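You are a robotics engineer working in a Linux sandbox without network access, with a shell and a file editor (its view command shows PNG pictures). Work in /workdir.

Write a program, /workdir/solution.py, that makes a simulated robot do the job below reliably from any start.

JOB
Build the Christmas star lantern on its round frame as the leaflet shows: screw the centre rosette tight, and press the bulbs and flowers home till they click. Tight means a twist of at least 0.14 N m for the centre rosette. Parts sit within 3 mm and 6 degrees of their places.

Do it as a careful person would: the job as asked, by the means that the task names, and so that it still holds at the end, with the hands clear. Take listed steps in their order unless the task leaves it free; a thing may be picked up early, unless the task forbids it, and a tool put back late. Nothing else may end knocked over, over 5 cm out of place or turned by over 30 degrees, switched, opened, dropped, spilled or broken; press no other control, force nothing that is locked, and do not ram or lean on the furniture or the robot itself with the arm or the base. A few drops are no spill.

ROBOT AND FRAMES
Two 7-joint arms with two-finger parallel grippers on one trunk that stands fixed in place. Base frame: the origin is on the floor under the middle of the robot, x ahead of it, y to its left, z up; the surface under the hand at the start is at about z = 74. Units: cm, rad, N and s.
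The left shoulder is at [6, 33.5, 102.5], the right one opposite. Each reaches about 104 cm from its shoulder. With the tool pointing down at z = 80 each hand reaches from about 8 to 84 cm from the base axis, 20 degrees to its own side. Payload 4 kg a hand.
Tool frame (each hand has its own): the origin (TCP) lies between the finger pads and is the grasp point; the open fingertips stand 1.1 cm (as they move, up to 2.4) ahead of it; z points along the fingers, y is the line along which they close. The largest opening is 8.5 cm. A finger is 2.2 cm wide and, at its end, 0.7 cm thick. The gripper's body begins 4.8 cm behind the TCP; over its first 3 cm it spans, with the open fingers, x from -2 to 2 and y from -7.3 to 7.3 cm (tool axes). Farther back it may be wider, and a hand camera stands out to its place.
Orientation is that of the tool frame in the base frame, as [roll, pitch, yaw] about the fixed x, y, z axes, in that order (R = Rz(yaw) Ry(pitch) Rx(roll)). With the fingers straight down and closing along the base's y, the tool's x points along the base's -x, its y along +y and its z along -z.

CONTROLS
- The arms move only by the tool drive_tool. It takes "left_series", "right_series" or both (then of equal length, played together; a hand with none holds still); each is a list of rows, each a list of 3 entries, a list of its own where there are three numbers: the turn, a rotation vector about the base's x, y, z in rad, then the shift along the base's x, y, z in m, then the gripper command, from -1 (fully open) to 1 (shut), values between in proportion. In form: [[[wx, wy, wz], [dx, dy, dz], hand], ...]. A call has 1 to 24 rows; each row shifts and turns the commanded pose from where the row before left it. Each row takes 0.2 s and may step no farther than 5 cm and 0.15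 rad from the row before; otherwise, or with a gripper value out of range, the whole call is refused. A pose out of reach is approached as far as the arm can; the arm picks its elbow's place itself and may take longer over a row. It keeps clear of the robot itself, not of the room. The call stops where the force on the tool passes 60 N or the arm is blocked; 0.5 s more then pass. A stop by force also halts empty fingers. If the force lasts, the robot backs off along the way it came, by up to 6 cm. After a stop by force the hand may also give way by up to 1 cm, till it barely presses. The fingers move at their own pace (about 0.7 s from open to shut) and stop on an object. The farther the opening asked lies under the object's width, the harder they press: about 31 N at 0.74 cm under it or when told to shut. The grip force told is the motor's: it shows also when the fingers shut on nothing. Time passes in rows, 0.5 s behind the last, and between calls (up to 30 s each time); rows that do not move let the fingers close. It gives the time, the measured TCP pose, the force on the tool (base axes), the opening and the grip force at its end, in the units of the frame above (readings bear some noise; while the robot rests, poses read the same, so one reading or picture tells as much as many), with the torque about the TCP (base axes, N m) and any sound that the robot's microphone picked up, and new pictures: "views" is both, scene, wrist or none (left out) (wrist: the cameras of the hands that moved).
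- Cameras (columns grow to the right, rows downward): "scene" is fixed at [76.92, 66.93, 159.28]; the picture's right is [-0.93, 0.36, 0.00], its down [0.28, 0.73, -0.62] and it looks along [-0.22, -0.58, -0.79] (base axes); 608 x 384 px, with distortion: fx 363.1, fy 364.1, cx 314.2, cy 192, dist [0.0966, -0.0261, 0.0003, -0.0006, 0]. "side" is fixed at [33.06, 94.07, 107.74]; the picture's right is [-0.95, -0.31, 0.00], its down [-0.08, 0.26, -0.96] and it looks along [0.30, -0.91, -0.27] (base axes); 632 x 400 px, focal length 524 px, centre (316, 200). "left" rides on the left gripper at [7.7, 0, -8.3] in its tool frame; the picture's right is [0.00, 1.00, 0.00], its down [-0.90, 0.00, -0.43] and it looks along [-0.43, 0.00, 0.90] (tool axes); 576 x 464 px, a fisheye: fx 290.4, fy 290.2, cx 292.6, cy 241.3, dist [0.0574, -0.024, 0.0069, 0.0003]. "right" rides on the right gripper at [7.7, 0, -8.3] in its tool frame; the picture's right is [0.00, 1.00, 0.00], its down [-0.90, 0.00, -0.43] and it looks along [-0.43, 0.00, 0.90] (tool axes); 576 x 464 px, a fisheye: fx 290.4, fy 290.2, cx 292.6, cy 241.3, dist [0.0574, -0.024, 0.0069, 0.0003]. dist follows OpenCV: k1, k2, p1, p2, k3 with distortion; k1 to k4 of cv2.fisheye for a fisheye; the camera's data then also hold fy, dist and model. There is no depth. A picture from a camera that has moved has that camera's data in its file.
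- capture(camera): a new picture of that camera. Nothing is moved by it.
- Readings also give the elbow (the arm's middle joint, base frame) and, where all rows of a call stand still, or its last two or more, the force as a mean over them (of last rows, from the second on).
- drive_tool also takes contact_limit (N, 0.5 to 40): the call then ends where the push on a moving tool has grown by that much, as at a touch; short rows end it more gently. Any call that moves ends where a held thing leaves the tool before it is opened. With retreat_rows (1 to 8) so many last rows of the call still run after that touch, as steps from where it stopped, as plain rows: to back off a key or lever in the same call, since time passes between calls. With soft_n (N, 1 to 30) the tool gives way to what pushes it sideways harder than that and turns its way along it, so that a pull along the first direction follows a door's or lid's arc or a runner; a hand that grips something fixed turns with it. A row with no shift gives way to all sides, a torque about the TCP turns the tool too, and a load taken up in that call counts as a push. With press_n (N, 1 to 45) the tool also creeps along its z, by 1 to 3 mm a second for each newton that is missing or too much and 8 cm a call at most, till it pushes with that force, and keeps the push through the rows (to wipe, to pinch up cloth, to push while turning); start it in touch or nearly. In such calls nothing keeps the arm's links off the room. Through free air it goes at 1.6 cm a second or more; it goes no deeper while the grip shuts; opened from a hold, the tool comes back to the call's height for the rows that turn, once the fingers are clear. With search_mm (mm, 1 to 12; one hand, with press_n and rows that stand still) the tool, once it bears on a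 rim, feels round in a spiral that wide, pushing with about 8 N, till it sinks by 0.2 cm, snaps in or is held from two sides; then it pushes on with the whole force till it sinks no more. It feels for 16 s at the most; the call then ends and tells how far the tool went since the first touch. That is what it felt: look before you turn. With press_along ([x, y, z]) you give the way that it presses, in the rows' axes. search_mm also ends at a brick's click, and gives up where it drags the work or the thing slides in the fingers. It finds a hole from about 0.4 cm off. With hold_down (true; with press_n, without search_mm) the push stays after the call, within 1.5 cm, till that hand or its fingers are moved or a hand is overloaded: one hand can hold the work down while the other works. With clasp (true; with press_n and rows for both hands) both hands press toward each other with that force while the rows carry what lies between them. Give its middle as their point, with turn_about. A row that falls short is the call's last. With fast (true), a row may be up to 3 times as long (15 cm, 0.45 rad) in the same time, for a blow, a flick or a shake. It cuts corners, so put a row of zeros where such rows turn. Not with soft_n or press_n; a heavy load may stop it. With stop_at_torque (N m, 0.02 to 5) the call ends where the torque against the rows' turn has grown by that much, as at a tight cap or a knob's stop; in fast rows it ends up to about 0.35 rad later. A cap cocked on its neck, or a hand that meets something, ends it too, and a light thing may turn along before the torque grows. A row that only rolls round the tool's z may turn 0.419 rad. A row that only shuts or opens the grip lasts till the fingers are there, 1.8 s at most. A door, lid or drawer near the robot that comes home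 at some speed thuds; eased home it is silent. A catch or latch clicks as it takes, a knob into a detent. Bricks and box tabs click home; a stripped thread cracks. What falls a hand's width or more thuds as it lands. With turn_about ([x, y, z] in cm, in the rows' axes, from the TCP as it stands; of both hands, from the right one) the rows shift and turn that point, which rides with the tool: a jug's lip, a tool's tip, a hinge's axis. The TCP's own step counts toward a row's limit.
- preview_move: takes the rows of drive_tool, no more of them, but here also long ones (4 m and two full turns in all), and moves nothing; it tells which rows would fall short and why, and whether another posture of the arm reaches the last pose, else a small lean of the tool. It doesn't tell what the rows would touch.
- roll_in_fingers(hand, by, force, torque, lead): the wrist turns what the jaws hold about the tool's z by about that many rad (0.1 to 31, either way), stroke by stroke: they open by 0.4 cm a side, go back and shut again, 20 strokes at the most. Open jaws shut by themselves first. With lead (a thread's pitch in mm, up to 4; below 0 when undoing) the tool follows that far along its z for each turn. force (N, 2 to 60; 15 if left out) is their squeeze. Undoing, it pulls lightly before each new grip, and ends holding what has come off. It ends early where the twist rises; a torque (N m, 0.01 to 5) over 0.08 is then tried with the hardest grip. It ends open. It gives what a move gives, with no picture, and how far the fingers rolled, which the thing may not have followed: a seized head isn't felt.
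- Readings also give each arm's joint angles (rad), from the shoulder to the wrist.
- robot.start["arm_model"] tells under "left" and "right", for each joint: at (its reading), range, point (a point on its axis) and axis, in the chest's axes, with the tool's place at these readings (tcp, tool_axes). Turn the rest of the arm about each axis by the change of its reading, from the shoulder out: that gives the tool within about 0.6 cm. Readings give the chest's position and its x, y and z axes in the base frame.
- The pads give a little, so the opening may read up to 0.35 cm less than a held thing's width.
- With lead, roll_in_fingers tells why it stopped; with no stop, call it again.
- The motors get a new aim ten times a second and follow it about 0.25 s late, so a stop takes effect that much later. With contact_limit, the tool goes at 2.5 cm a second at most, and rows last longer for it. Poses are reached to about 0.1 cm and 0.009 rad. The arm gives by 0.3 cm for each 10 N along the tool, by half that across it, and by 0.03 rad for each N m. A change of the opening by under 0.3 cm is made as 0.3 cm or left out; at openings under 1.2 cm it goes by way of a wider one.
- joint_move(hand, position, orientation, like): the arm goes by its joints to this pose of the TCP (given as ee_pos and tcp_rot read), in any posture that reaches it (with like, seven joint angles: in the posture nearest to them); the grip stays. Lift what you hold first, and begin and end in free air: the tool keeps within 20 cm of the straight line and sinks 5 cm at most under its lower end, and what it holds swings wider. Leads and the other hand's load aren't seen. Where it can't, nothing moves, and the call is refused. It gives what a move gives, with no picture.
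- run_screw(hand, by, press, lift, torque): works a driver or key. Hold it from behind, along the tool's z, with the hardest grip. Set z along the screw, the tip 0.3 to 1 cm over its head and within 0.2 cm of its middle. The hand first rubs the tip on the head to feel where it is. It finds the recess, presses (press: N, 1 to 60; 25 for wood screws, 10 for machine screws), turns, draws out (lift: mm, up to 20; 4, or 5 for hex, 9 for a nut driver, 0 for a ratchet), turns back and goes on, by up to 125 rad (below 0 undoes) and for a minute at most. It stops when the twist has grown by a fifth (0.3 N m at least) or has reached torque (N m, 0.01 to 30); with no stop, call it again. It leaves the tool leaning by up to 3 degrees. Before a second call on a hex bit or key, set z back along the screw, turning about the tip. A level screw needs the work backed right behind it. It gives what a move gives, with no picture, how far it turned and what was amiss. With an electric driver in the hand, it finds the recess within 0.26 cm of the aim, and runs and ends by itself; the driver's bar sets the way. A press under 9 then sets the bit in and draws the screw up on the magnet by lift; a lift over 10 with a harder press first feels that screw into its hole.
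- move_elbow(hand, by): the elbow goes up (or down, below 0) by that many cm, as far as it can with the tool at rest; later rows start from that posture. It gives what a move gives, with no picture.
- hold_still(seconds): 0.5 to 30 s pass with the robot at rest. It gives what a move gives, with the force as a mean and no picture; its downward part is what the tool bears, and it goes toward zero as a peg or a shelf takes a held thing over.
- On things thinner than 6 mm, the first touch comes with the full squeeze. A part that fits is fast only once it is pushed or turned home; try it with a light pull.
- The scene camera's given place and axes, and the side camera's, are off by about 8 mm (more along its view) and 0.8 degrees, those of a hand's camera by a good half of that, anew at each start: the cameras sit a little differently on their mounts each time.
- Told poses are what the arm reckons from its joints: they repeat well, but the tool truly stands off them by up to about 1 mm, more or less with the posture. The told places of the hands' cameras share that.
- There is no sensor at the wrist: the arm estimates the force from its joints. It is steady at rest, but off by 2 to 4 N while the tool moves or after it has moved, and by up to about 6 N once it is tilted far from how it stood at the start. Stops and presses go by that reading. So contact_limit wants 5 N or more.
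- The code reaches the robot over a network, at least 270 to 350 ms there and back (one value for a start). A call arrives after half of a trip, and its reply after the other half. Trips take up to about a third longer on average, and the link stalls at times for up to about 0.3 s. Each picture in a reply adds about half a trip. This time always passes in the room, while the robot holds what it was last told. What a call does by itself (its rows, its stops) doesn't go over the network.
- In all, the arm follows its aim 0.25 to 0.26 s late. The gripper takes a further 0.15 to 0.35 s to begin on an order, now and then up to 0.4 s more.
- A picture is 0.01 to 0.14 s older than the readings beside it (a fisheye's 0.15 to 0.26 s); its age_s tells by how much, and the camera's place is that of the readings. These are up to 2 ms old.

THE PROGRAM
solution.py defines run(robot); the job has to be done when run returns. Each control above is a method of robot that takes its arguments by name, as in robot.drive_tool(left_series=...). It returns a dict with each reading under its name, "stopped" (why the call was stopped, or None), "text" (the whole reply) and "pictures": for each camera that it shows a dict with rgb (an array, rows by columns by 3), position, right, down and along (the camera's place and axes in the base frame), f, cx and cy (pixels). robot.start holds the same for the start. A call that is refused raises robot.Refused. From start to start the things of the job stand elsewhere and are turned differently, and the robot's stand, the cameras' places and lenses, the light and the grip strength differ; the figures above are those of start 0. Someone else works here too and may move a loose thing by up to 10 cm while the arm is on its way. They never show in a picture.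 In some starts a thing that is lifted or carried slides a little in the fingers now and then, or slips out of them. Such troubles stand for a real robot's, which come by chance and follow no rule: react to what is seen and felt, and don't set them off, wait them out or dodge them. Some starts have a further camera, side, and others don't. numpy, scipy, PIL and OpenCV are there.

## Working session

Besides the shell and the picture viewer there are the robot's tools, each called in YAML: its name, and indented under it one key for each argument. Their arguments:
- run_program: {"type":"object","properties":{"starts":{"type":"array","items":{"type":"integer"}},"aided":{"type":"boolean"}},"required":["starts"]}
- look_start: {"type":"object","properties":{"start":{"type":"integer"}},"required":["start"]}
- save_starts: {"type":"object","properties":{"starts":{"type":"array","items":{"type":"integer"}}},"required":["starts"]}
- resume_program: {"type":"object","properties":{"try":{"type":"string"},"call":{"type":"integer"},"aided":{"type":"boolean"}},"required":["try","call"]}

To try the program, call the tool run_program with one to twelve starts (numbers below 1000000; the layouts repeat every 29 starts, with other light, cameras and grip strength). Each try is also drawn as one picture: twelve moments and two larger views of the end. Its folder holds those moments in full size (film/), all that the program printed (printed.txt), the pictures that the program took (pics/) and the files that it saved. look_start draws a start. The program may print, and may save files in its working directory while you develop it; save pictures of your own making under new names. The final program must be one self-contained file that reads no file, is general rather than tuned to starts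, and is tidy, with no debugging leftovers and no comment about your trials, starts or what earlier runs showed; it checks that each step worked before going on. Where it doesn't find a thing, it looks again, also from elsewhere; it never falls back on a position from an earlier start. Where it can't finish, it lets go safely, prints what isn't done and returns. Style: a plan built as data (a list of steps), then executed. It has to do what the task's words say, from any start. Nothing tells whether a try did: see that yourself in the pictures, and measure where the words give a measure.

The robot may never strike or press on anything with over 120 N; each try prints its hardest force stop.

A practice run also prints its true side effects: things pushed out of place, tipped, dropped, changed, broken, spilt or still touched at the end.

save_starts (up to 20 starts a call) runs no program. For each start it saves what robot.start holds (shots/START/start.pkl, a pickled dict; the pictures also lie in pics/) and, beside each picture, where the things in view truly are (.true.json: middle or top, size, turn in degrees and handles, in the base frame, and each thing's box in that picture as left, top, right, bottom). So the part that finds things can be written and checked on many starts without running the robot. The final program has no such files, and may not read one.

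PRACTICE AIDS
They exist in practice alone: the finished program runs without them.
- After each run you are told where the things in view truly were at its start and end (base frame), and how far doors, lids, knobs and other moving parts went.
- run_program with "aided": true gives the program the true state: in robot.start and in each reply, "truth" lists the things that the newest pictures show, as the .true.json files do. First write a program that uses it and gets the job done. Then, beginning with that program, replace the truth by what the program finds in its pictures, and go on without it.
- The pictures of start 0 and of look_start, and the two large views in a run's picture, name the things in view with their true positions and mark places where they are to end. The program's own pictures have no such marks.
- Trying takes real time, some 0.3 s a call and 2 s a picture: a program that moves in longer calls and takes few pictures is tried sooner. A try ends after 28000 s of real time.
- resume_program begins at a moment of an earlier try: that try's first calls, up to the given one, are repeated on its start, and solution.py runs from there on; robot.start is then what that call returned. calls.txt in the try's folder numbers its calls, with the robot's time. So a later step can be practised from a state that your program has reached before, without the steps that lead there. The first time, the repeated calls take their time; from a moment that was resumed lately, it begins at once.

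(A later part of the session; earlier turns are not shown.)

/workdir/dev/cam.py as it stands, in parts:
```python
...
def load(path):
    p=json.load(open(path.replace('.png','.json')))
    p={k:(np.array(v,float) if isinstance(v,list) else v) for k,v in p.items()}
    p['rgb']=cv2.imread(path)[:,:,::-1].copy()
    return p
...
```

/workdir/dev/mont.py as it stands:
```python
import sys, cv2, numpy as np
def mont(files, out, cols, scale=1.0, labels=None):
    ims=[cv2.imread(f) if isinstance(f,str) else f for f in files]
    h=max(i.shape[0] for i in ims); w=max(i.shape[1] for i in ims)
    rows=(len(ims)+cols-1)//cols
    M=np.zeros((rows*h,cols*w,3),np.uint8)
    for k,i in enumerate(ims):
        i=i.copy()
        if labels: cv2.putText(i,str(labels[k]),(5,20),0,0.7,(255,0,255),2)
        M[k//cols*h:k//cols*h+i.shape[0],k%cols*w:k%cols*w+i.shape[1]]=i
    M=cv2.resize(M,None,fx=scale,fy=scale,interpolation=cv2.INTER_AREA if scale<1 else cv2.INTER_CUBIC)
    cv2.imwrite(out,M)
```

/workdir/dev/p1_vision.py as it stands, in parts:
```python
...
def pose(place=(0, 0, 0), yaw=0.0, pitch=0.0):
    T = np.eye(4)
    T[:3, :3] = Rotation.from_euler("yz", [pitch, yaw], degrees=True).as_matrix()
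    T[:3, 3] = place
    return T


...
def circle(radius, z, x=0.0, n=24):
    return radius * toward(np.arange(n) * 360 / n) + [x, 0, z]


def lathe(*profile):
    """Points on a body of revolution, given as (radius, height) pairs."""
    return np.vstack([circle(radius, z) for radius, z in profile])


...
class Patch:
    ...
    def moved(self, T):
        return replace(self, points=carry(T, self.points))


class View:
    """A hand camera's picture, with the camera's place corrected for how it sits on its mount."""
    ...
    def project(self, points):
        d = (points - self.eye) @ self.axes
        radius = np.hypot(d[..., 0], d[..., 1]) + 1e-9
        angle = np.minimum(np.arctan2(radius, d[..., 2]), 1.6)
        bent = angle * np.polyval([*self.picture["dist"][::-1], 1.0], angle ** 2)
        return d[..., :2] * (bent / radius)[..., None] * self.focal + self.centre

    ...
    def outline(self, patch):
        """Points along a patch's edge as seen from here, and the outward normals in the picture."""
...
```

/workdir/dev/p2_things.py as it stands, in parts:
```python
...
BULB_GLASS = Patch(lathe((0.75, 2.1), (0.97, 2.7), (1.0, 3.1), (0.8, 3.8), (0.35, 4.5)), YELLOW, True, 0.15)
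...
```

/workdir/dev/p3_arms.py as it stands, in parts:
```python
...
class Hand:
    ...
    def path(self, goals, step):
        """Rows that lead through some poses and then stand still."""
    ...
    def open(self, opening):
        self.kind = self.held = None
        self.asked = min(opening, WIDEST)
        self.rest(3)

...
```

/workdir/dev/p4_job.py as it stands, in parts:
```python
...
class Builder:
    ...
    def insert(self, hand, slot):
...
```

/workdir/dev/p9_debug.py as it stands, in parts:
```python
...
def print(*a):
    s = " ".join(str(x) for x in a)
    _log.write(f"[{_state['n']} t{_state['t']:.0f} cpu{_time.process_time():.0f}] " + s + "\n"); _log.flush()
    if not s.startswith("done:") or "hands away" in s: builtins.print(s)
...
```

```bash
cd /workdir; python -c "
import pickle,numpy as np
m=pickle.load(open('runs/022_start10/meta.pkl','rb'))
for r in m:
    if 190<r['n']<225:
        print(r['n'],r['side'],r['kind'],r['table'])
        for t in r['truth']:
            if 'flower' in t['name'] or 'tray' in t['name']: print('   ',{k:v for k,v in t.items() if k not in('box',)})
"
```

```text
196 right None 74.1172416316734
    {'name': 'shell flower', 'centre': [48.6, -11.1, 75.5], 'size': [4.3, 4.3, 1.8], 'yaw': -94.0, 'tilt': 0, 'foot_top_z': [74.6, 76.4]}
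    {'name': 'shell flower', 'centre': [48.0, -19.1, 75.5], 'size': [4.3, 4.3, 1.8], 'yaw': -94.0, 'tilt': 0, 'foot_top_z': [74.6, 76.4]}
    {'name': 'shell flower', 'centre': [47.5, -27.0, 75.5], 'size': [4.3, 4.3, 1.8], 'yaw': -94.0, 'tilt': 0, 'foot_top_z': [74.6, 76.4]}
    {'name': 'shell flower', 'centre': [67.2, 18.0, 76.3], 'size': [4.3, 4.3, 1.8], 'yaw': -71.0, 'tilt': 0, 'foot_top_z': [75.4, 77.2]}
    {'name': 'shell flower', 'centre': [57.5, -19.7, 75.5], 'size': [4.3, 4.3, 1.8], 'yaw': -94.0, 'tilt': 0, 'foot_top_z': [74.6, 76.4]}
199 right None 74.1172416316734
    {'name': 'shell flower', 'centre': [48.6, -11.1, 75.5], 'size': [4.3, 4.3, 1.8], 'yaw': -94.0, 'tilt': 0, 'foot_top_z': [74.6, 76.4]}
    {'name': 'shell flower', 'centre': [48.0, -19.1, 75.5], 'size': [4.3, 4.3, 1.8], 'yaw': -94.0, 'tilt': 0, 'foot_top_z': [74.6, 76.4]}
    {'name': 'shell flower', 'centre': [47.5, -27.0, 75.5], 'size': [4.3, 4.3, 1.8], 'yaw': -94.0, 'tilt': 0, 'foot_top_z': [74.6, 76.4]}
    {'name': 'shell flower', 'centre': [67.2, 18.0, 76.3], 'size': [4.3, 4.3, 1.8], 'yaw': -71.0, 'tilt': 0, 'foot_top_z': [75.4, 77.2]}
    {'name': 'shell flower', 'centre': [57.5, -19.7, 75.5], 'size': [4.3, 4.3, 1.8], 'yaw': -94.0, 'tilt': 0, 'foot_top_z': [74.6, 76.4]}
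202 right None 74.1172416316734
    {'name': 'shell flower', 'centre': [48.6, -11.1, 75.5], 'size': [4.3, 4.3, 1.8], 'yaw': -94.0, 'tilt': 0, 'foot_top_z': [74.6, 76.4]}
    {'name': 'shell flower', 'centre': [48.0, -19.1, 75.5], 'size': [4.3, 4.3, 1.8], 'yaw': -94.0, 'tilt': 0, 'foot_top_z': [74.6, 76.4]}
    {'name': 'shell flower', 'centre': [47.5, -27.0, 75.5], 'size': [4.3, 4.3, 1.8], 'yaw': -94.0, 'tilt': 0, 'foot_top_z': [74.6, 76.4]}
    {'name': 'shell flower', 'centre': [67.2, 18.0, 76.3], 'size': [4.3, 4.3, 1.8], 'yaw': -71.0, 'tilt': 0, 'foot_top_z': [75.4, 77.2]}
    {'name': 'shell flower', 'centre': [57.5, -19.7, 75.5], 'size': [4.3, 4.3, 1.8], 'yaw': -94.0, 'tilt': 0, 'foot_top_z': [74.6, 76.4]}
209 right flower 74.1172416316734
    {'name': 'shell flower', 'centre': [48.6, -11.1, 75.5], 'size': [4.3, 4.3, 1.8], 'yaw': -94.0, 'tilt': 0, 'foot_top_z': [74.6, 76.4]}
    {'name': 'shell flower', 'centre': [48.0, -19.1, 75.5], 'size': [4.3, 4.3, 1.8], 'yaw': -94.0, 'tilt': 0, 'foot_top_z': [74.6, 76.4]}
    {'name': 'shell flower', 'centre': [47.5, -27.0, 75.5], 'size': [4.3, 4.3, 1.8], 'yaw': -94.0, 'tilt': 0, 'foot_top_z': [74.6, 76.4]}
    {'name': 'shell flower', 'centre': [67.2, 18.0, 76.3], 'size': [4.3, 4.3, 1.8], 'yaw': -71.0, 'tilt': 0, 'foot_top_z': [75.4, 77.2]}
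    {'name': 'shell flower', 'centre': [50.7, 18.1, 81.5], 'size': [4.3, 4.3, 1.8], 'yaw': -49.0, 'tilt': 0, 'foot_top_z': [80.5, 82.4]}
211 right flower 74.1172416316734
    {'name': 'shell flower', 'centre': [48.6, -11.1, 75.5], 'size': [4.3, 4.3, 1.8], 'yaw': -94.0, 'tilt': 0, 'foot_top_z': [74.6, 76.4]}
    {'name': 'shell flower', 'centre': [48.0, -19.1, 75.5], 'size': [4.3, 4.3, 1.8], 'yaw': -94.0, 'tilt': 0, 'foot_top_z': [74.6, 76.4]}
    {'name': 'shell flower', 'centre': [47.5, -27.0, 75.5], 'size': [4.3, 4.3, 1.8], 'yaw': -94.0, 'tilt': 0, 'foot_top_z': [74.6, 76.4]}
    {'name': 'shell flower', 'centre': [67.2, 18.0, 76.3], 'size': [4.3, 4.3, 1.8], 'yaw': -71.0, 'tilt': 0, 'foot_top_z': [75.4, 77.2]}
    {'name': 'shell flower', 'centre': [55.3, 21.9, 78.2], 'size': [4.3, 4.3, 1.8], 'yaw': -49.0, 'tilt': 0, 'foot_top_z': [77.3, 79.1]}
221 right flower 74.1172416316734
    {'name': 'shell flower', 'centre': [48.6, -11.1, 75.5], 'size': [4.3, 4.3, 1.8], 'yaw': -94.0, 'tilt': 0, 'foot_top_z': [74.6, 76.4]}
    {'name': 'shell flower', 'centre': [48.0, -19.1, 75.5], 'size': [4.3, 4.3, 1.8], 'yaw': -94.0, 'tilt': 0, 'foot_top_z': [74.6, 76.4]}
    {'name': 'shell flower', 'centre': [47.5, -27.0, 75.5], 'size': [4.3, 4.3, 1.8], 'yaw': -94.0, 'tilt': 0, 'foot_top_z': [74.6, 76.4]}
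    {'name': 'shell flower', 'centre': [67.2, 18.0, 76.3], 'size': [4.3, 4.3, 1.8], 'yaw': -71.0, 'tilt': 0, 'foot_top_z': [75.4, 77.2]}
    {'name': 'shell flower', 'centre': [50.7, 18.0, 81.4], 'size': [4.3, 4.3, 1.8], 'yaw': -49.0, 'tilt': 2, 'foot_top_z': [80.5, 82.4]}
223 right flower 74.1172416316734
    {'name': 'shell flower', 'centre': [48.6, -11.1, 75.5], 'size': [4.3, 4.3, 1.8], 'yaw': -94.0, 'tilt': 0, 'foot_top_z': [74.6, 76.4]}
    {'name': 'shell flower', 'centre': [48.0, -19.1, 75.5], 'size': [4.3, 4.3, 1.8], 'yaw': -94.0, 'tilt': 0, 'foot_top_z': [74.6, 76.4]}
    {'name': 'shell flower', 'centre': [47.5, -27.0, 75.5], 'size': [4.3, 4.3, 1.8], 'yaw': -94.0, 'tilt': 0, 'foot_top_z': [74.6, 76.4]}
    {'name': 'shell flower', 'centre': [67.2, 18.0, 76.3], 'size': [4.3, 4.3, 1.8], 'yaw': -71.0, 'tilt': 0, 'foot_top_z': [75.4, 77.2]}
    {'name': 'shell flower', 'centre': [55.2, 21.9, 78.2], 'size': [4.3, 4.3, 1.8], 'yaw': -49.0, 'tilt': 2, 'foot_top_z': [77.2, 79.1]}
```

```bash
cd /workdir; cat > dev/held_truth.py <<'E'
import pickle,numpy as np,sys,glob
sys.path.insert(0,'/workdir')
NAME={'star point':'point','flower':'flower','bulb':'bulb','centre rosette':'rosette'}
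for d in sorted(glob.glob('/workdir/runs/'+sys.argv[1])):
    m=pickle.load(open(d+'/meta.pkl','rb'))
    print(d)
    for r in m:
        if r['kind'] and r['truth']:
            P=r['tool']@r['held']
            c=[t for t in r['truth'] if NAME[r['kind']] in t['name']]
            if not c: continue
            ctr={'star point':[1.19,0,0.8],'flower':[0,0,0.9],'bulb':[0,0,2.25]}[r['kind']]
            p=P[:3,:3]@ctr+P[:3,3]
            t=min(c,key=lambda t:np.linalg.norm(np.array(t['centre'])-p))
            e=np.array(t['centre'])-p
            if len(sys.argv)>2 or np.abs(e).max()>0.25 or t['tilt']>1:
                print('  ',r['n'],r['kind'],'err',np.round(e,2),'tilt',t['tilt'],'foot',t['foot_top_z'],'mine %.2f'%P[2,3],'w',r['opening'])
E
python dev/held_truth.py '022*'
```

```text
/workdir/runs/022_start10
   121 star point err [-0.13  0.11 -0.26] tilt 0 foot [79.9, 81.5] mine 80.15 w 4.64
   209 flower err [ 0.12 -0.12  0.46] tilt 0 foot [80.5, 82.4] mine 80.14 w 4.29
   211 flower err [0.13 0.04 0.39] tilt 0 foot [77.3, 79.1] mine 76.91 w 4.29
   221 flower err [ 0.15 -0.    0.33] tilt 2 foot [80.5, 82.4] mine 80.17 w 4.29
   223 flower err [ 0.15 -0.03  0.34] tilt 2 foot [77.2, 79.1] mine 76.96 w 4.29
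   233 flower err [ 0.19 -0.02  0.28] tilt 0 foot [80.4, 82.2] mine 80.12 w 4.29
   235 flower err [ 0.04 -0.04  0.25] tilt 0 foot [77.2, 79.0] mine 76.95 w 4.29
   245 flower err [ 0.03 -0.05  0.4 ] tilt 9 foot [80.2, 82.6] mine 80.10 w 4.29
   247 flower err [ 0.1  -0.03  0.18] tilt 9 foot [76.9, 79.4] mine 77.02 w 4.29
/workdir/runs/022_start11
/workdir/runs/022_start6
   404 bulb err [ 0.03 -0.08  0.53] tilt 0 foot [81.8, 86.3] mine 81.32 w 1.96
   406 bulb err [ 0.08 -0.07  0.55] tilt 0 foot [78.2, 82.7] mine 77.70 w 1.96
   416 bulb err [ 0.06 -0.08  0.5 ] tilt 1 foot [81.8, 86.4] mine 81.35 w 1.96
   418 bulb err [ 0.03 -0.1   0.57] tilt 1 foot [78.2, 82.7] mine 77.68 w 1.96
   428 bulb err [ 0.07 -0.06  0.51] tilt 1 foot [81.9, 86.4] mine 81.34 w 1.96
   430 bulb err [ 0.07 -0.03  0.59] tilt 1 foot [78.3, 82.8] mine 77.76 w 1.96
/workdir/runs/022_start7
/workdir/runs/022_start8
/workdir/runs/022_start9
```

```bash
cd /workdir; python -c "
import pickle,numpy as np
m=pickle.load(open('runs/022_start6/meta.pkl','rb'))
for r in m:
    if 390<r['n']<445:
        print(r['n'],r['side'],r['kind'],r['table'])
        for t in r['truth']:
            if 'bulb' in t['name'] and (t['centre'][1]<-5): print('   ',{k:v for k,v in t.items() if k not in('box',)})
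"; grep -n '' runs/022_start6/joints.txt | tail -32 | cut -c1-100; cat runs/022_start6/printed.txt | tail
```

```text
391 right None 74.02987402413468
    {'name': 'lantern bulb', 'centre': [67.8, -41.2, 77.0], 'size': [2.0, 2.0, 4.5], 'yaw': -96.0, 'tilt': 0, 'foot_top_z': [74.8, 79.3]}
394 right None 74.02987402413468
    {'name': 'lantern bulb', 'centre': [67.8, -41.2, 77.0], 'size': [2.0, 2.0, 4.5], 'yaw': -96.0, 'tilt': 0, 'foot_top_z': [74.8, 79.3]}
397 right None 74.02987402413468
    {'name': 'lantern bulb', 'centre': [67.8, -41.2, 77.0], 'size': [2.0, 2.0, 4.5], 'yaw': -96.0, 'tilt': 0, 'foot_top_z': [74.8, 79.3]}
404 right bulb 74.02987402413468
    {'name': 'lantern bulb', 'centre': [55.5, -8.3, 84.1], 'size': [2.0, 2.0, 4.5], 'yaw': -81.0, 'tilt': 0, 'foot_top_z': [81.8, 86.3]}
406 right bulb 74.02987402413468
    {'name': 'lantern bulb', 'centre': [61.2, -6.3, 80.5], 'size': [2.0, 2.0, 4.5], 'yaw': -81.0, 'tilt': 0, 'foot_top_z': [78.2, 82.7]}
416 right bulb 74.02987402413468
    {'name': 'lantern bulb', 'centre': [55.5, -8.2, 84.1], 'size': [2.0, 2.0, 4.5], 'yaw': -81.0, 'tilt': 1, 'foot_top_z': [81.8, 86.4]}
418 right bulb 74.02987402413468
    {'name': 'lantern bulb', 'centre': [60.4, -6.6, 80.5], 'size': [2.0, 2.0, 4.5], 'yaw': -83.0, 'tilt': 1, 'foot_top_z': [78.2, 82.7]}
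428 right bulb 74.02987402413468
    {'name': 'lantern bulb', 'centre': [55.3, -9.8, 84.1], 'size': [2.0, 2.0, 4.5], 'yaw': -68.0, 'tilt': 1, 'foot_top_z': [81.9, 86.4]}
430 right bulb 74.02987402413468
    {'name': 'lantern bulb', 'centre': [59.7, -7.0, 80.6], 'size': [2.0, 2.0, 4.5], 'yaw': -70.0, 'tilt': 1, 'foot_top_z': [78.3, 82.8]}
438 right None 74.02987402413468
    {'name': 'lantern bulb', 'centre': [59.7, -7.0, 78.3], 'size': [2.0, 2.0, 4.5], 'yaw': -71.0, 'tilt': 0, 'foot_top_z': [76.1, 80.6]}
273:399 drive r [ 67.19 -41.23  78.95] [ 0 20  0] q[-11  46  -3  92  -3  22  12] e[ 36 -39 131]
274:400 drive r [ 67.2  -41.22  78.98] [ 0 20  0] q[-11  46  -3  92  -3  22  12] e[ 36 -39 131]
275:401 drive r [ 67.18 -41.17  85.52] [ 0 20  0] q[-11  40  -2  90  -3  31  12] e[ 33 -38 135]
276:403 drive r [54.98 -8.43 85.44] [19 20  0] q[ 31  33   4 105   2  23 -10] e[ 26 -22 138]
277:405 drive r [60.62 -6.44 81.88] [19 20  0] q[29 42  3 94  2 24 -9] e[ 31 -20 134]
278:407 drive r [60.62 -6.44 81.66] [19 20  0] q[29 43  3 94  2 24 -9] e[ 31 -20 134]
279:408 drive r [60.6  -6.39 79.92] [19 20  0] q[29 44  3 94  2 22 -9] e[ 32 -19 133]
280:409 drive r [60.56 -6.35 79.67] [19 20  0] q[ 30  45   4  94   2  21 -10] e[ 32 -19 132]
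281:410 drive r [60.55 -6.37 79.66] [19 21  0] q[ 30  45   4  95   2  20 -10] e[ 32 -19 133]
282:411 drive r [60.53 -6.37 79.65] [19 21  0] q[ 30  44   4  95   2  20 -10] e[ 32 -19 132]
283:412 drive r [60.51 -6.38 79.67] [19 21  0] q[ 30  44   4  96   2  19 -10] e[ 32 -19 133]
284:413 drive r [59.62 -6.88 82.13] [19 19  0] q[ 30  41   4  95   2  25 -10] e[ 30 -20 134]
285:415 drive r [54.95 -8.34 85.53] [19 20  0] q[ 30  33   3 104   2  23 -10] e[ 26 -22 138]
286:417 drive r [59.86 -6.7  81.85] [17 20  0] q[ 30  42   4  96   1  23 -11] e[ 30 -19 134]
287:419 drive r [59.83 -6.77 81.67] [18 20  0] q[ 30  42   5  95   1  23 -11] e[ 30 -19 134]
288:420 drive r [59.78 -6.76 79.97] [18 20  0] q[ 30  44   5  96   1  21 -12] e[ 31 -19 133]
289:421 drive r [59.77 -6.75 79.67] [18 21  0] q[ 31  44   5  97   1  19 -12] e[ 31 -19 133]
290:422 drive r [59.75 -6.75 79.66] [18 21  0] q[ 31  44   5  97   1  19 -12] e[ 31 -18 133]
291:423 drive r [59.73 -6.76 79.66] [18 21  0] q[ 31  44   5  98   1  18 -12] e[ 31 -18 133]
292:424 drive r [59.74 -6.77 79.64] [18 22  0] q[ 31  43   5  98   1  17 -12] e[ 31 -19 133]
293:425 drive r [58.91 -7.28 82.25] [18 20  0] q[ 31  40   5  97   2  23 -12] e[ 30 -19 134]
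294:427 drive r [ 54.79 -10.05  85.52] [32 20  0] q[ 18  33  -7 106   3  22   6] e[ 28 -26 138]
295:429 drive r [59.17 -7.27 81.93] [30 20  0] q[22 41 -4 97  3 22  3] e[ 32 -23 134]
296:431 drive r [59.15 -7.29 81.74] [30 20  0] q[22 41 -4 97  3 22  3] e[ 32 -23 134]
297:432 drive r [59.1  -7.3  79.93] [30 20  0] q[21 43 -5 98  3 20  3] e[ 33 -23 133]
298:433 drive r [59.18 -7.27 79.7 ] [30 19  0] q[23 44 -4 96  3 21  2] e[ 33 -22 133]
299:434 drive r [59.18 -7.27 79.66] [30 19  0] q[23 44 -4 96  3 21  2] e[ 33 -22 133]
300:435 drive r [59.18 -7.3  79.62] [30 19  0] q[23 44 -4 96  3 21  2] e[ 33 -22 133]
301:436 drive r [58.83 -7.45 85.02] [30 17  0] q[22 39 -5 93  3 31  3] e[ 30 -24 135]
302:437 drive r [54.84 -9.84 86.62] [30 19  0] q[ 21  32  -5 104   3  26   3] e[ 27 -26 138]
303:439 drive r [54.84 -9.82 90.09] [30 19  0] q[ 21  29  -5 101   3  31   3] e[ 25 -26 140]
304:440 joint r [ 37.99 -42.02  98.02] [-15   0   0] q[-14   8   2 111   0  61   1] e[ 11 -35 144]
press flower 3 home: the fingers missed the flower
press bulb 5 home: the bulb did not click
press bulb 5 home: the bulb did not click
done: take the hands away
```

```bash
cd /workdir; python -c "
import sys; sys.path.insert(0,'dev')
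from mont import mont
p='runs/022_start6/pics/'
import cv2
fs=[p+x+'_right.png' for x in ['430','442','445','452','454','487']]
mont(fs,'dev/m1.png',3,0.9,labels=['430','442','445','452','454','487'])
"
```

```text
(no output)
```

View /workdir/dev/m1.png

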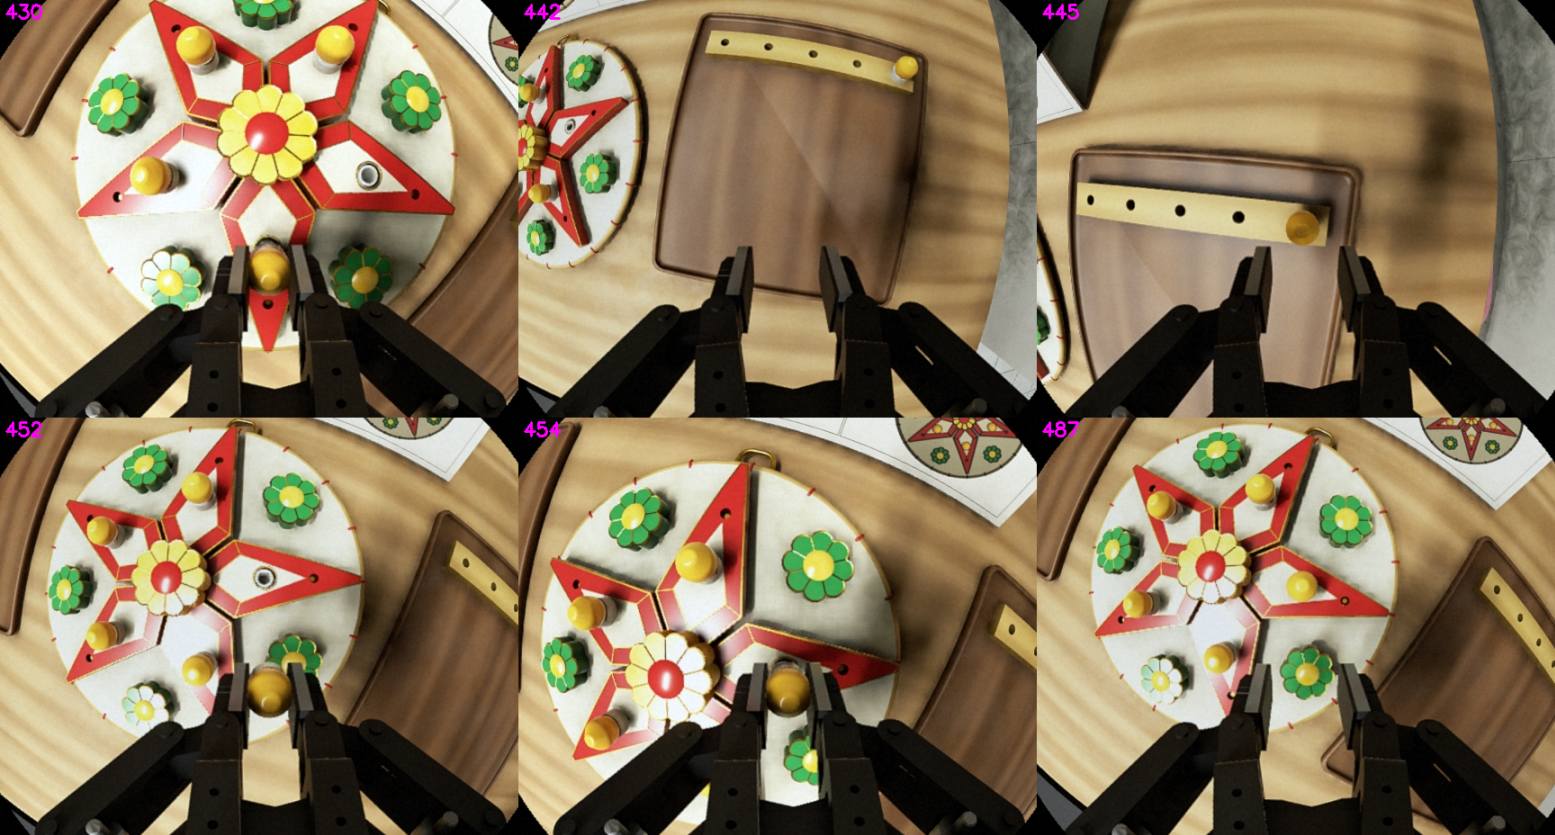

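```bash
cd /workdir; awk '/lay star point 3/{f=1} f' runs/022_start9/log.txt | cut -c1-200 | head -16; grep spotted runs/022_start9/log.txt | head -16;  ls runs/022_start9/pics | grep png | tail -14 | tr '\n' ' '; python -c "
import sys; sys.path.insert(0,'dev')
from mont import mont
import glob
fs=sorted(glob.glob('runs/022_start9/pics/*_left.png'))
mont([fs[6],fs[7],fs[8],fs[-2],fs[-1],'runs/022_start9/pics/000_scene.png'],'dev/m1.png',3,0.9)
"
```

```text
[94 t169 cpu6] done: lay star point 3
  [97] spotted [72.53 34.48 74.71] y-178.6 l0.0 cost=6.89
  [97] spotted [63.85 38.07 74.64] y0.6 l0.0 cost=8.72
  [100] near [72.73 34.62 74.69] y-178.5 l0.0 support=0.84 seen=1. shares=[0.91 1.   0.81 0.81]
  [100] both [72.71 34.58 74.53] y-178.4 l0.0 support=0.76
  [102] stopped stopped in row 8 (left hand): the force on the tool changed by as much as was asked; the commanded pose now lies on the row's line, as far along as the tool got 
[102 t182 cpu6] lay star point 4: something is in the fingers' way at the star point
  [106] spotted [72.56 34.51 74.69] y-178.6 l0.0 cost=7.63
  [106] spotted [63.93 38.18 74.65] y0.6 l0.0 cost=9.46
  [109] near [72.76 34.63 74.7 ] y-178.5 l0.0 support=0.84 seen=1. shares=[0.84 1.   0.83 0.81]
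  [109] both [72.73 34.59 74.52] y-178.4 l0.0 support=0.74
  [111] stopped stopped in row 8 (left hand): the force on the tool changed by as much as was asked; the commanded pose now lies on the row's line, as far along as the tool got 
[111 t195 cpu7] lay star point 4: something is in the fingers' way at the star point
  [115] spotted [72.53 34.51 74.7 ] y-178.6 l0.0 cost=8.65
  [115] spotted [64.04 38.29 74.56] y0.5 l0.0 cost=10.52
  [118] near [72.72 34.62 74.68] y-178.5 l0.0 support=0.85 seen=1. shares=[0.94 1.   0.83 0.8 ]
  [27] spotted [56.59 38.35 74.61] y1.4 l0.0 cost=0.1
  [27] spotted [56.79 29.96 74.9 ] y4.5 l0.0 cost=0.12
  [27] spotted [72.56 34.46 74.63] y-178.6 l0.0 cost=inf
  [27] spotted [56.4  46.77 74.65] y-1.8 l0.0 cost=0.16
  [27] spotted [72.32 42.96 74.66] y178.2 l0.0 cost=inf
  [34] spotted [72.45 34.48 74.67] y-178.7 l0.0 cost=inf
  [34] spotted [72.25 43.   74.63] y178.3 l0.0 cost=inf
  [34] spotted [63.76 38.06 74.61] y0.7 l0.0 cost=6.49
  [34] spotted [56.31 46.82 74.6 ] y-1.9 l0.0 cost=0.16
  [34] spotted [56.7  29.94 74.73] y4.5 l0.0 cost=0.12
  [55] spotted [72.58 34.53 74.69] y-178.6 l0.0 cost=7.5
  [55] spotted [72.36 43.04 74.69] y178.3 l0.0 cost=2.38
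  [55] spotted [56.41 46.85 74.68] y-1.8 l0.0 cost=1.53
  [55] spotted [63.88 38.11 74.65] y0.6 l0.0 cost=7.88
  [76] spotted [72.58 34.48 74.69] y-178.7 l0.0 cost=6.
  [76] spotted [72.35 42.98 74.71] y178.3 l0.0 cost=0.99
092_left.png 096_left.png 099_left.png 107_left.png 110_left.png 117_left.png 120_left.png 123_left.png 130_left.png 134_left.png 141_left.png 144_left.png 151_left.png 154_left.png 
```

View /workdir/dev/m1.png

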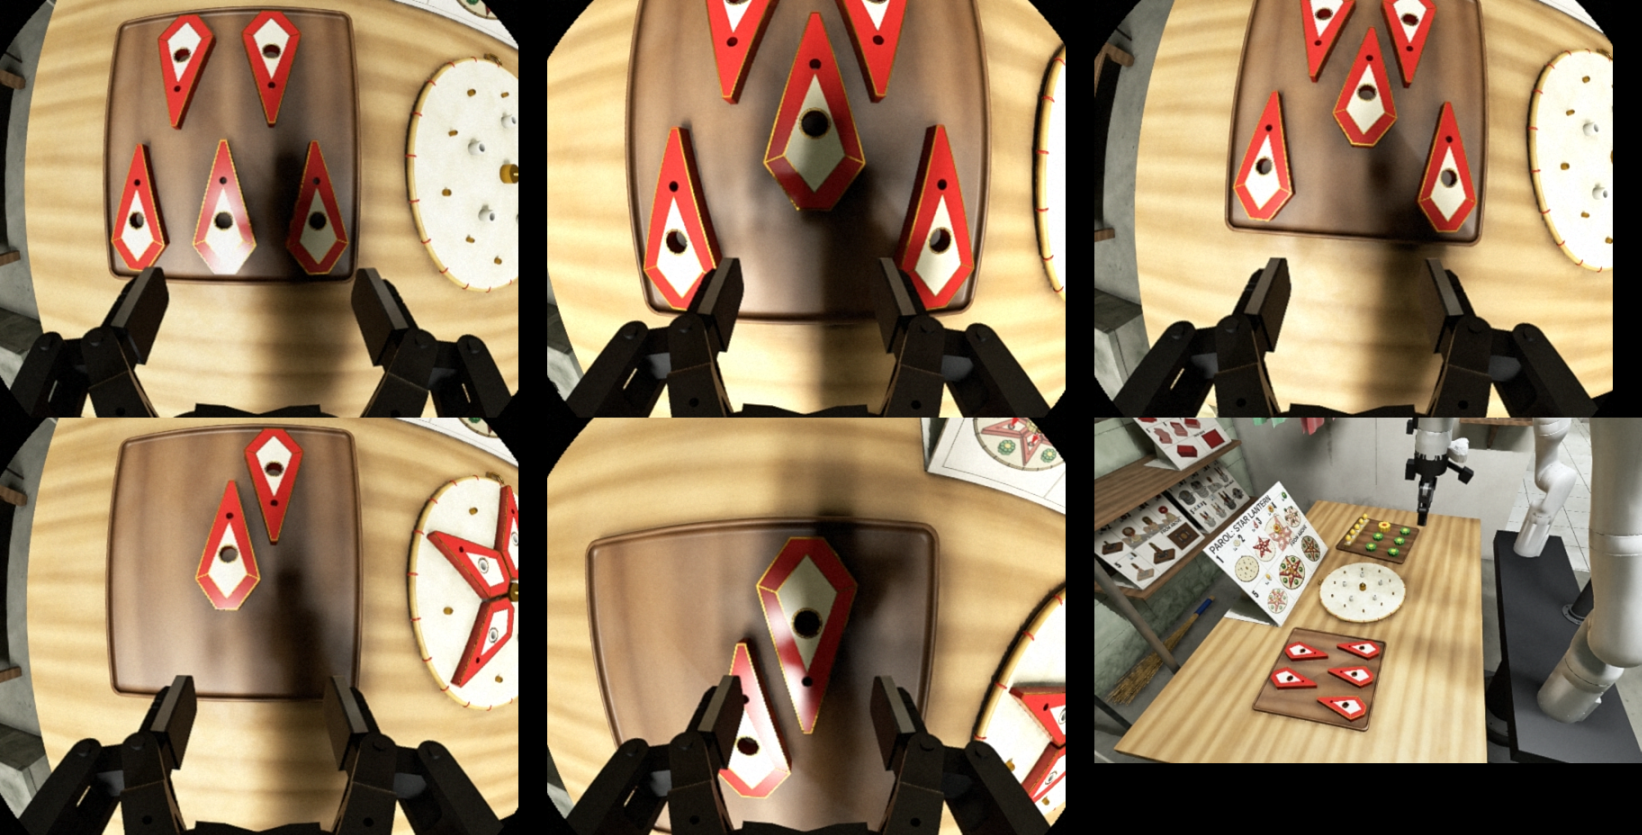

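```bash
cd /workdir; cat dev/cam.py; cat > dev/data.py <<'E'
import pickle,glob,sys,numpy as np
sys.path.insert(0,'/workdir/dev')
from cam import load
def records(pattern):
    for d in sorted(glob.glob('/workdir/runs/'+pattern)):
        m=pickle.load(open(d+'/meta.pkl','rb'))
        fs=[f for f in sorted(glob.glob(d+'/pics/*.png'),key=lambda f:int(f.split('/')[-1].split('_')[0])) if not f.split('/')[-1].startswith('000_')]
        assert len(fs)==len(m),(d,len(fs),len(m))
        for r,f in zip(m,fs):
            r['file']=f; r['run']=d.split('/')[-1]
            yield r
E
python -c "
import sys; sys.path.insert(0,'dev')
from data import *
from mont import mont
import cv2
ims=[];lab=[]
for r in records('022*'):
    if r['kind']=='bulb':
        ims.append(cv2.imread(r['file'])[250:360,245:345]); lab.append('')
print(len(ims))
mont(ims[:44],'dev/m1.png',11,1.6)
"
```

```text
import numpy as np, cv2, json
def load(path):
    p=json.load(open(path.replace('.png','.json')))
    p={k:(np.array(v,float) if isinstance(v,list) else v) for k,v in p.items()}
    p['rgb']=cv2.imread(path)[:,:,::-1].copy()
    return p
def project(p,X):
    X=np.asarray(X,float); d=X-p['position']
    x,y,z=d@p['right'],d@p['down'],d@p['along']
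    fy=p.get('fy',p['f'])
    if p.get('model')=='fisheye':
        r=np.hypot(x,y); th=np.arctan2(r,z); k=p['dist']; t2=th*th
        s=th*(1+t2*(k[0]+t2*(k[1]+t2*(k[2]+t2*k[3]))))/np.maximum(r,1e-9)
        u,v=x*s,y*s
    else:
        u,v=x/z,y/z
        if 'dist' in p:
            k1,k2,p1,p2,k3=p['dist']; r2=u*u+v*v; s=1+r2*(k1+r2*(k2+r2*k3))
            u,v=u*s+2*p1*u*v+p2*(r2+2*u*u),v*s+p1*(r2+2*v*v)+2*p2*u*v
    return np.stack([p['f']*u+p['cx'],fy*v+p['cy']],-1)
def ray(p,uv):
    uv=np.asarray(uv,float); fy=p.get('fy',p['f'])
    a=(uv[...,0]-p['cx'])/p['f']; b=(uv[...,1]-p['cy'])/fy
    if p.get('model')=='fisheye':
        rd=np.hypot(a,b); th=rd.copy(); k=p['dist']
        for _ in range(12):
            t2=th*th; th=rd/(1+t2*(k[0]+t2*(k[1]+t2*(k[2]+t2*k[3]))))
        s=np.sin(th)/np.maximum(rd,1e-9); x,y,z=a*s,b*s,np.cos(th)
    else:
        x,y=a.copy(),b.copy()
        if 'dist' in p:
            k1,k2,p1,p2,k3=p['dist']
            for _ in range(12):
                r2=x*x+y*y; s=1+r2*(k1+r2*(k2+r2*k3))
                x,y=(a-2*p1*x*y-p2*(r2+2*x*x))/s,(b-p1*(r2+2*y*y)-2*p2*x*y)/s
        z=np.ones_like(x)
    d=x[...,None]*p['right']+y[...,None]*p['down']+z[...,None]*p['along']
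    return d/np.linalg.norm(d,axis=-1,keepdims=True)
def onplane(p,uv,z):
    d=ray(p,uv); t=(z-p['position'][2])/d[...,2]
    return p['position']+d*t[...,None]
def tri(ps,uvs):
    A=np.zeros((3,3));b=np.zeros(3)
    for p,uv in zip(ps,uvs):
        d=ray(p,np.array([uv]))[0];M=np.eye(3)-np.outer(d,d);A+=M;b+=M@p['position']
    X=np.linalg.solve(A,b)
    return X,[np.round(project(p,X)-uv,1) for p,uv in zip(ps,uvs)]
def top(p,c,z,half,res):
    # picture as seen from the robot: up = +x, left = +y
    n=int(2*half/res); g=(np.arange(n)-(n-1)/2)*res
    X=np.stack(np.broadcast_arrays(c[0]-g[:,None],c[1]-g[None,:],z),-1)
    uv=project(p,X).astype(np.float32)
    return cv2.remap(p['rgb'],uv[...,0],uv[...,1],cv2.INTER_CUBIC)
from scipy.spatial.transform import Rotation as Rot
def fix(p,k):
    B=np.array([p['right'],p['down'],p['along']]).T
    q=dict(p); q['position']=p['position']+B@k[:3]; B=B@Rot.from_rotvec(k[3:6]).as_matrix()
    q['right'],q['down'],q['along']=B.T; return q
def grid(im,half,step=1):
    im=im.copy(); n=im.shape[0]; s=n/(2*half)
    for k in np.arange(-int(half),int(half)+1,step):
        u=int(round((n-1)/2+k*s)); ov=im.copy()
        cv2.line(ov,(u,0),(u,n),(255,255,0),1); cv2.line(ov,(0,u),(n,u),(255,255,0),1); im=cv2.addWeighted(ov,0.6 if k==0 else 0.25,im,0.4 if k==0 else 0.75,0)
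    return im
44
```

View /workdir/dev/m1.png

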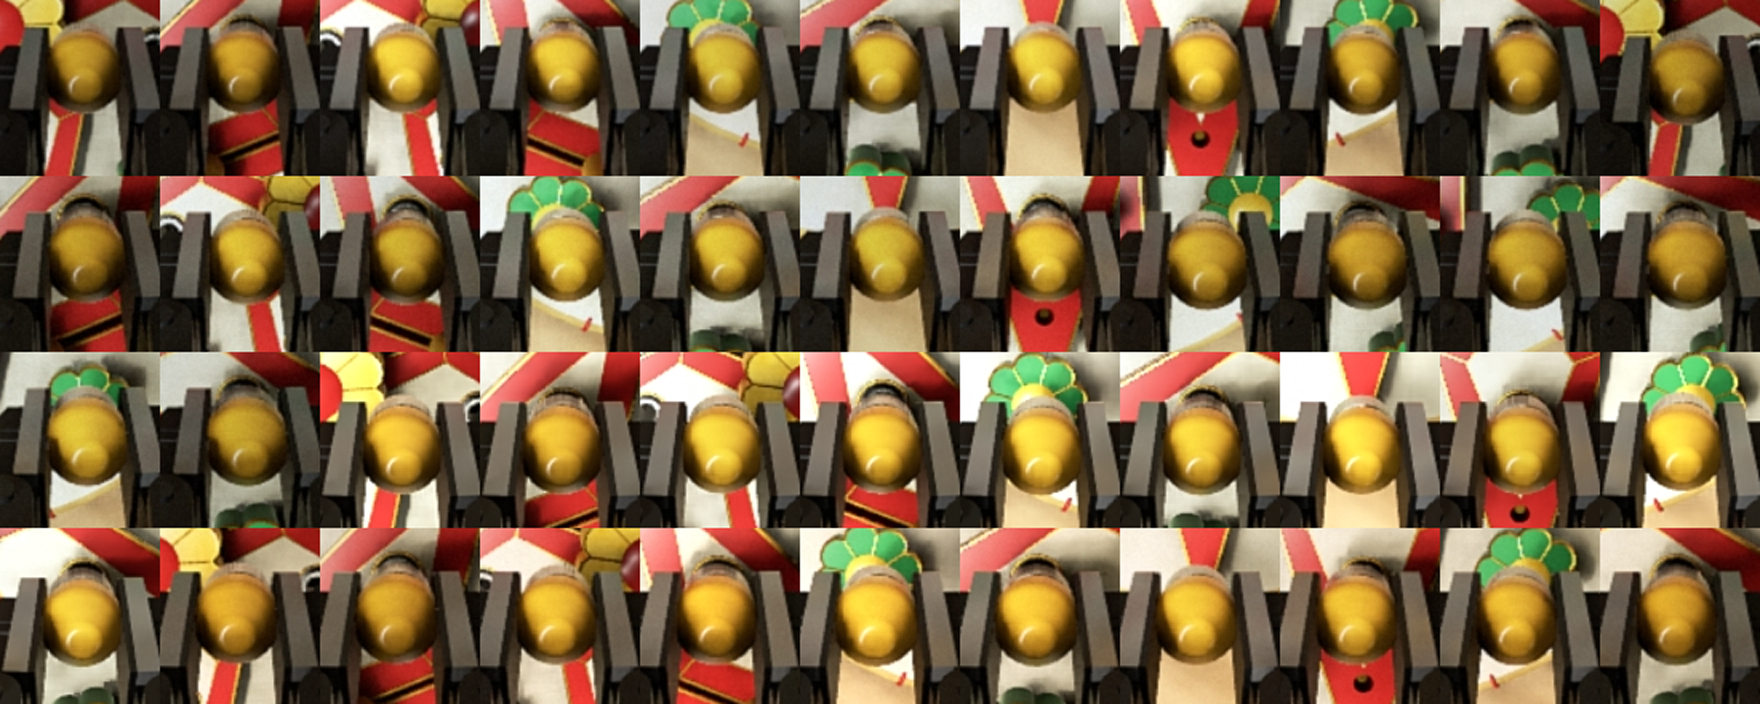

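```bash
cd /workdir; cat dev/p1_vision.py dev/p2_things.py dev/p3_arms.py > dev/lib.py; cat > dev/t_held.py <<'E'
import sys; sys.path.insert(0,'dev')
from data import *
from lib import *
import lib
from mont import mont
R=[r for r in records('022*') if r['kind']=='bulb']
def truthpose(r):
    P=r['tool']@r['held']
    t=min([t for t in r['truth'] if 'bulb' in t['name']],key=lambda t:np.linalg.norm(np.array(t['centre'])-P[:3,3]-[0,0,2.25]))
    return np.array(t['centre'])-[0,0,2.25]
def ell(r,c,h,lo):
    a=np.radians(np.linspace(-80,80,17)); return lathe(*[(r*np.cos(x),c+h*np.sin(x)) for x in a if c+h*np.sin(x)>=lo])
ims=[]
for r in R[::2]:
    v=View(load(r['file']),r['mount']); rgb=v.rgb
    hue=np.clip(255*(rgb[...,1]-rgb[...,2])/(rgb[...,1]+rgb[...,2]+12),0,255).astype(np.uint8)
    im=cv2.cvtColor(hue,cv2.COLOR_GRAY2BGR)
    S=3
    im=cv2.resize(im[250:360,245:345],None,fx=S,fy=S,interpolation=cv2.INTER_CUBIC)
    T=pose(truthpose(r))
    pts,_=v.outline(BULB_GLASS.moved(T))
    for u in (v.project(pts)-[245,250]+0.5)*S-0.5: cv2.circle(im,tuple(np.int32(np.round(u))),1,(0,0,255),-1)
    ims.append(im)
mont(ims[:18],'dev/m1.png',6,1.0)
E
python dev/t_held.py
```

```text
(no output)
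```

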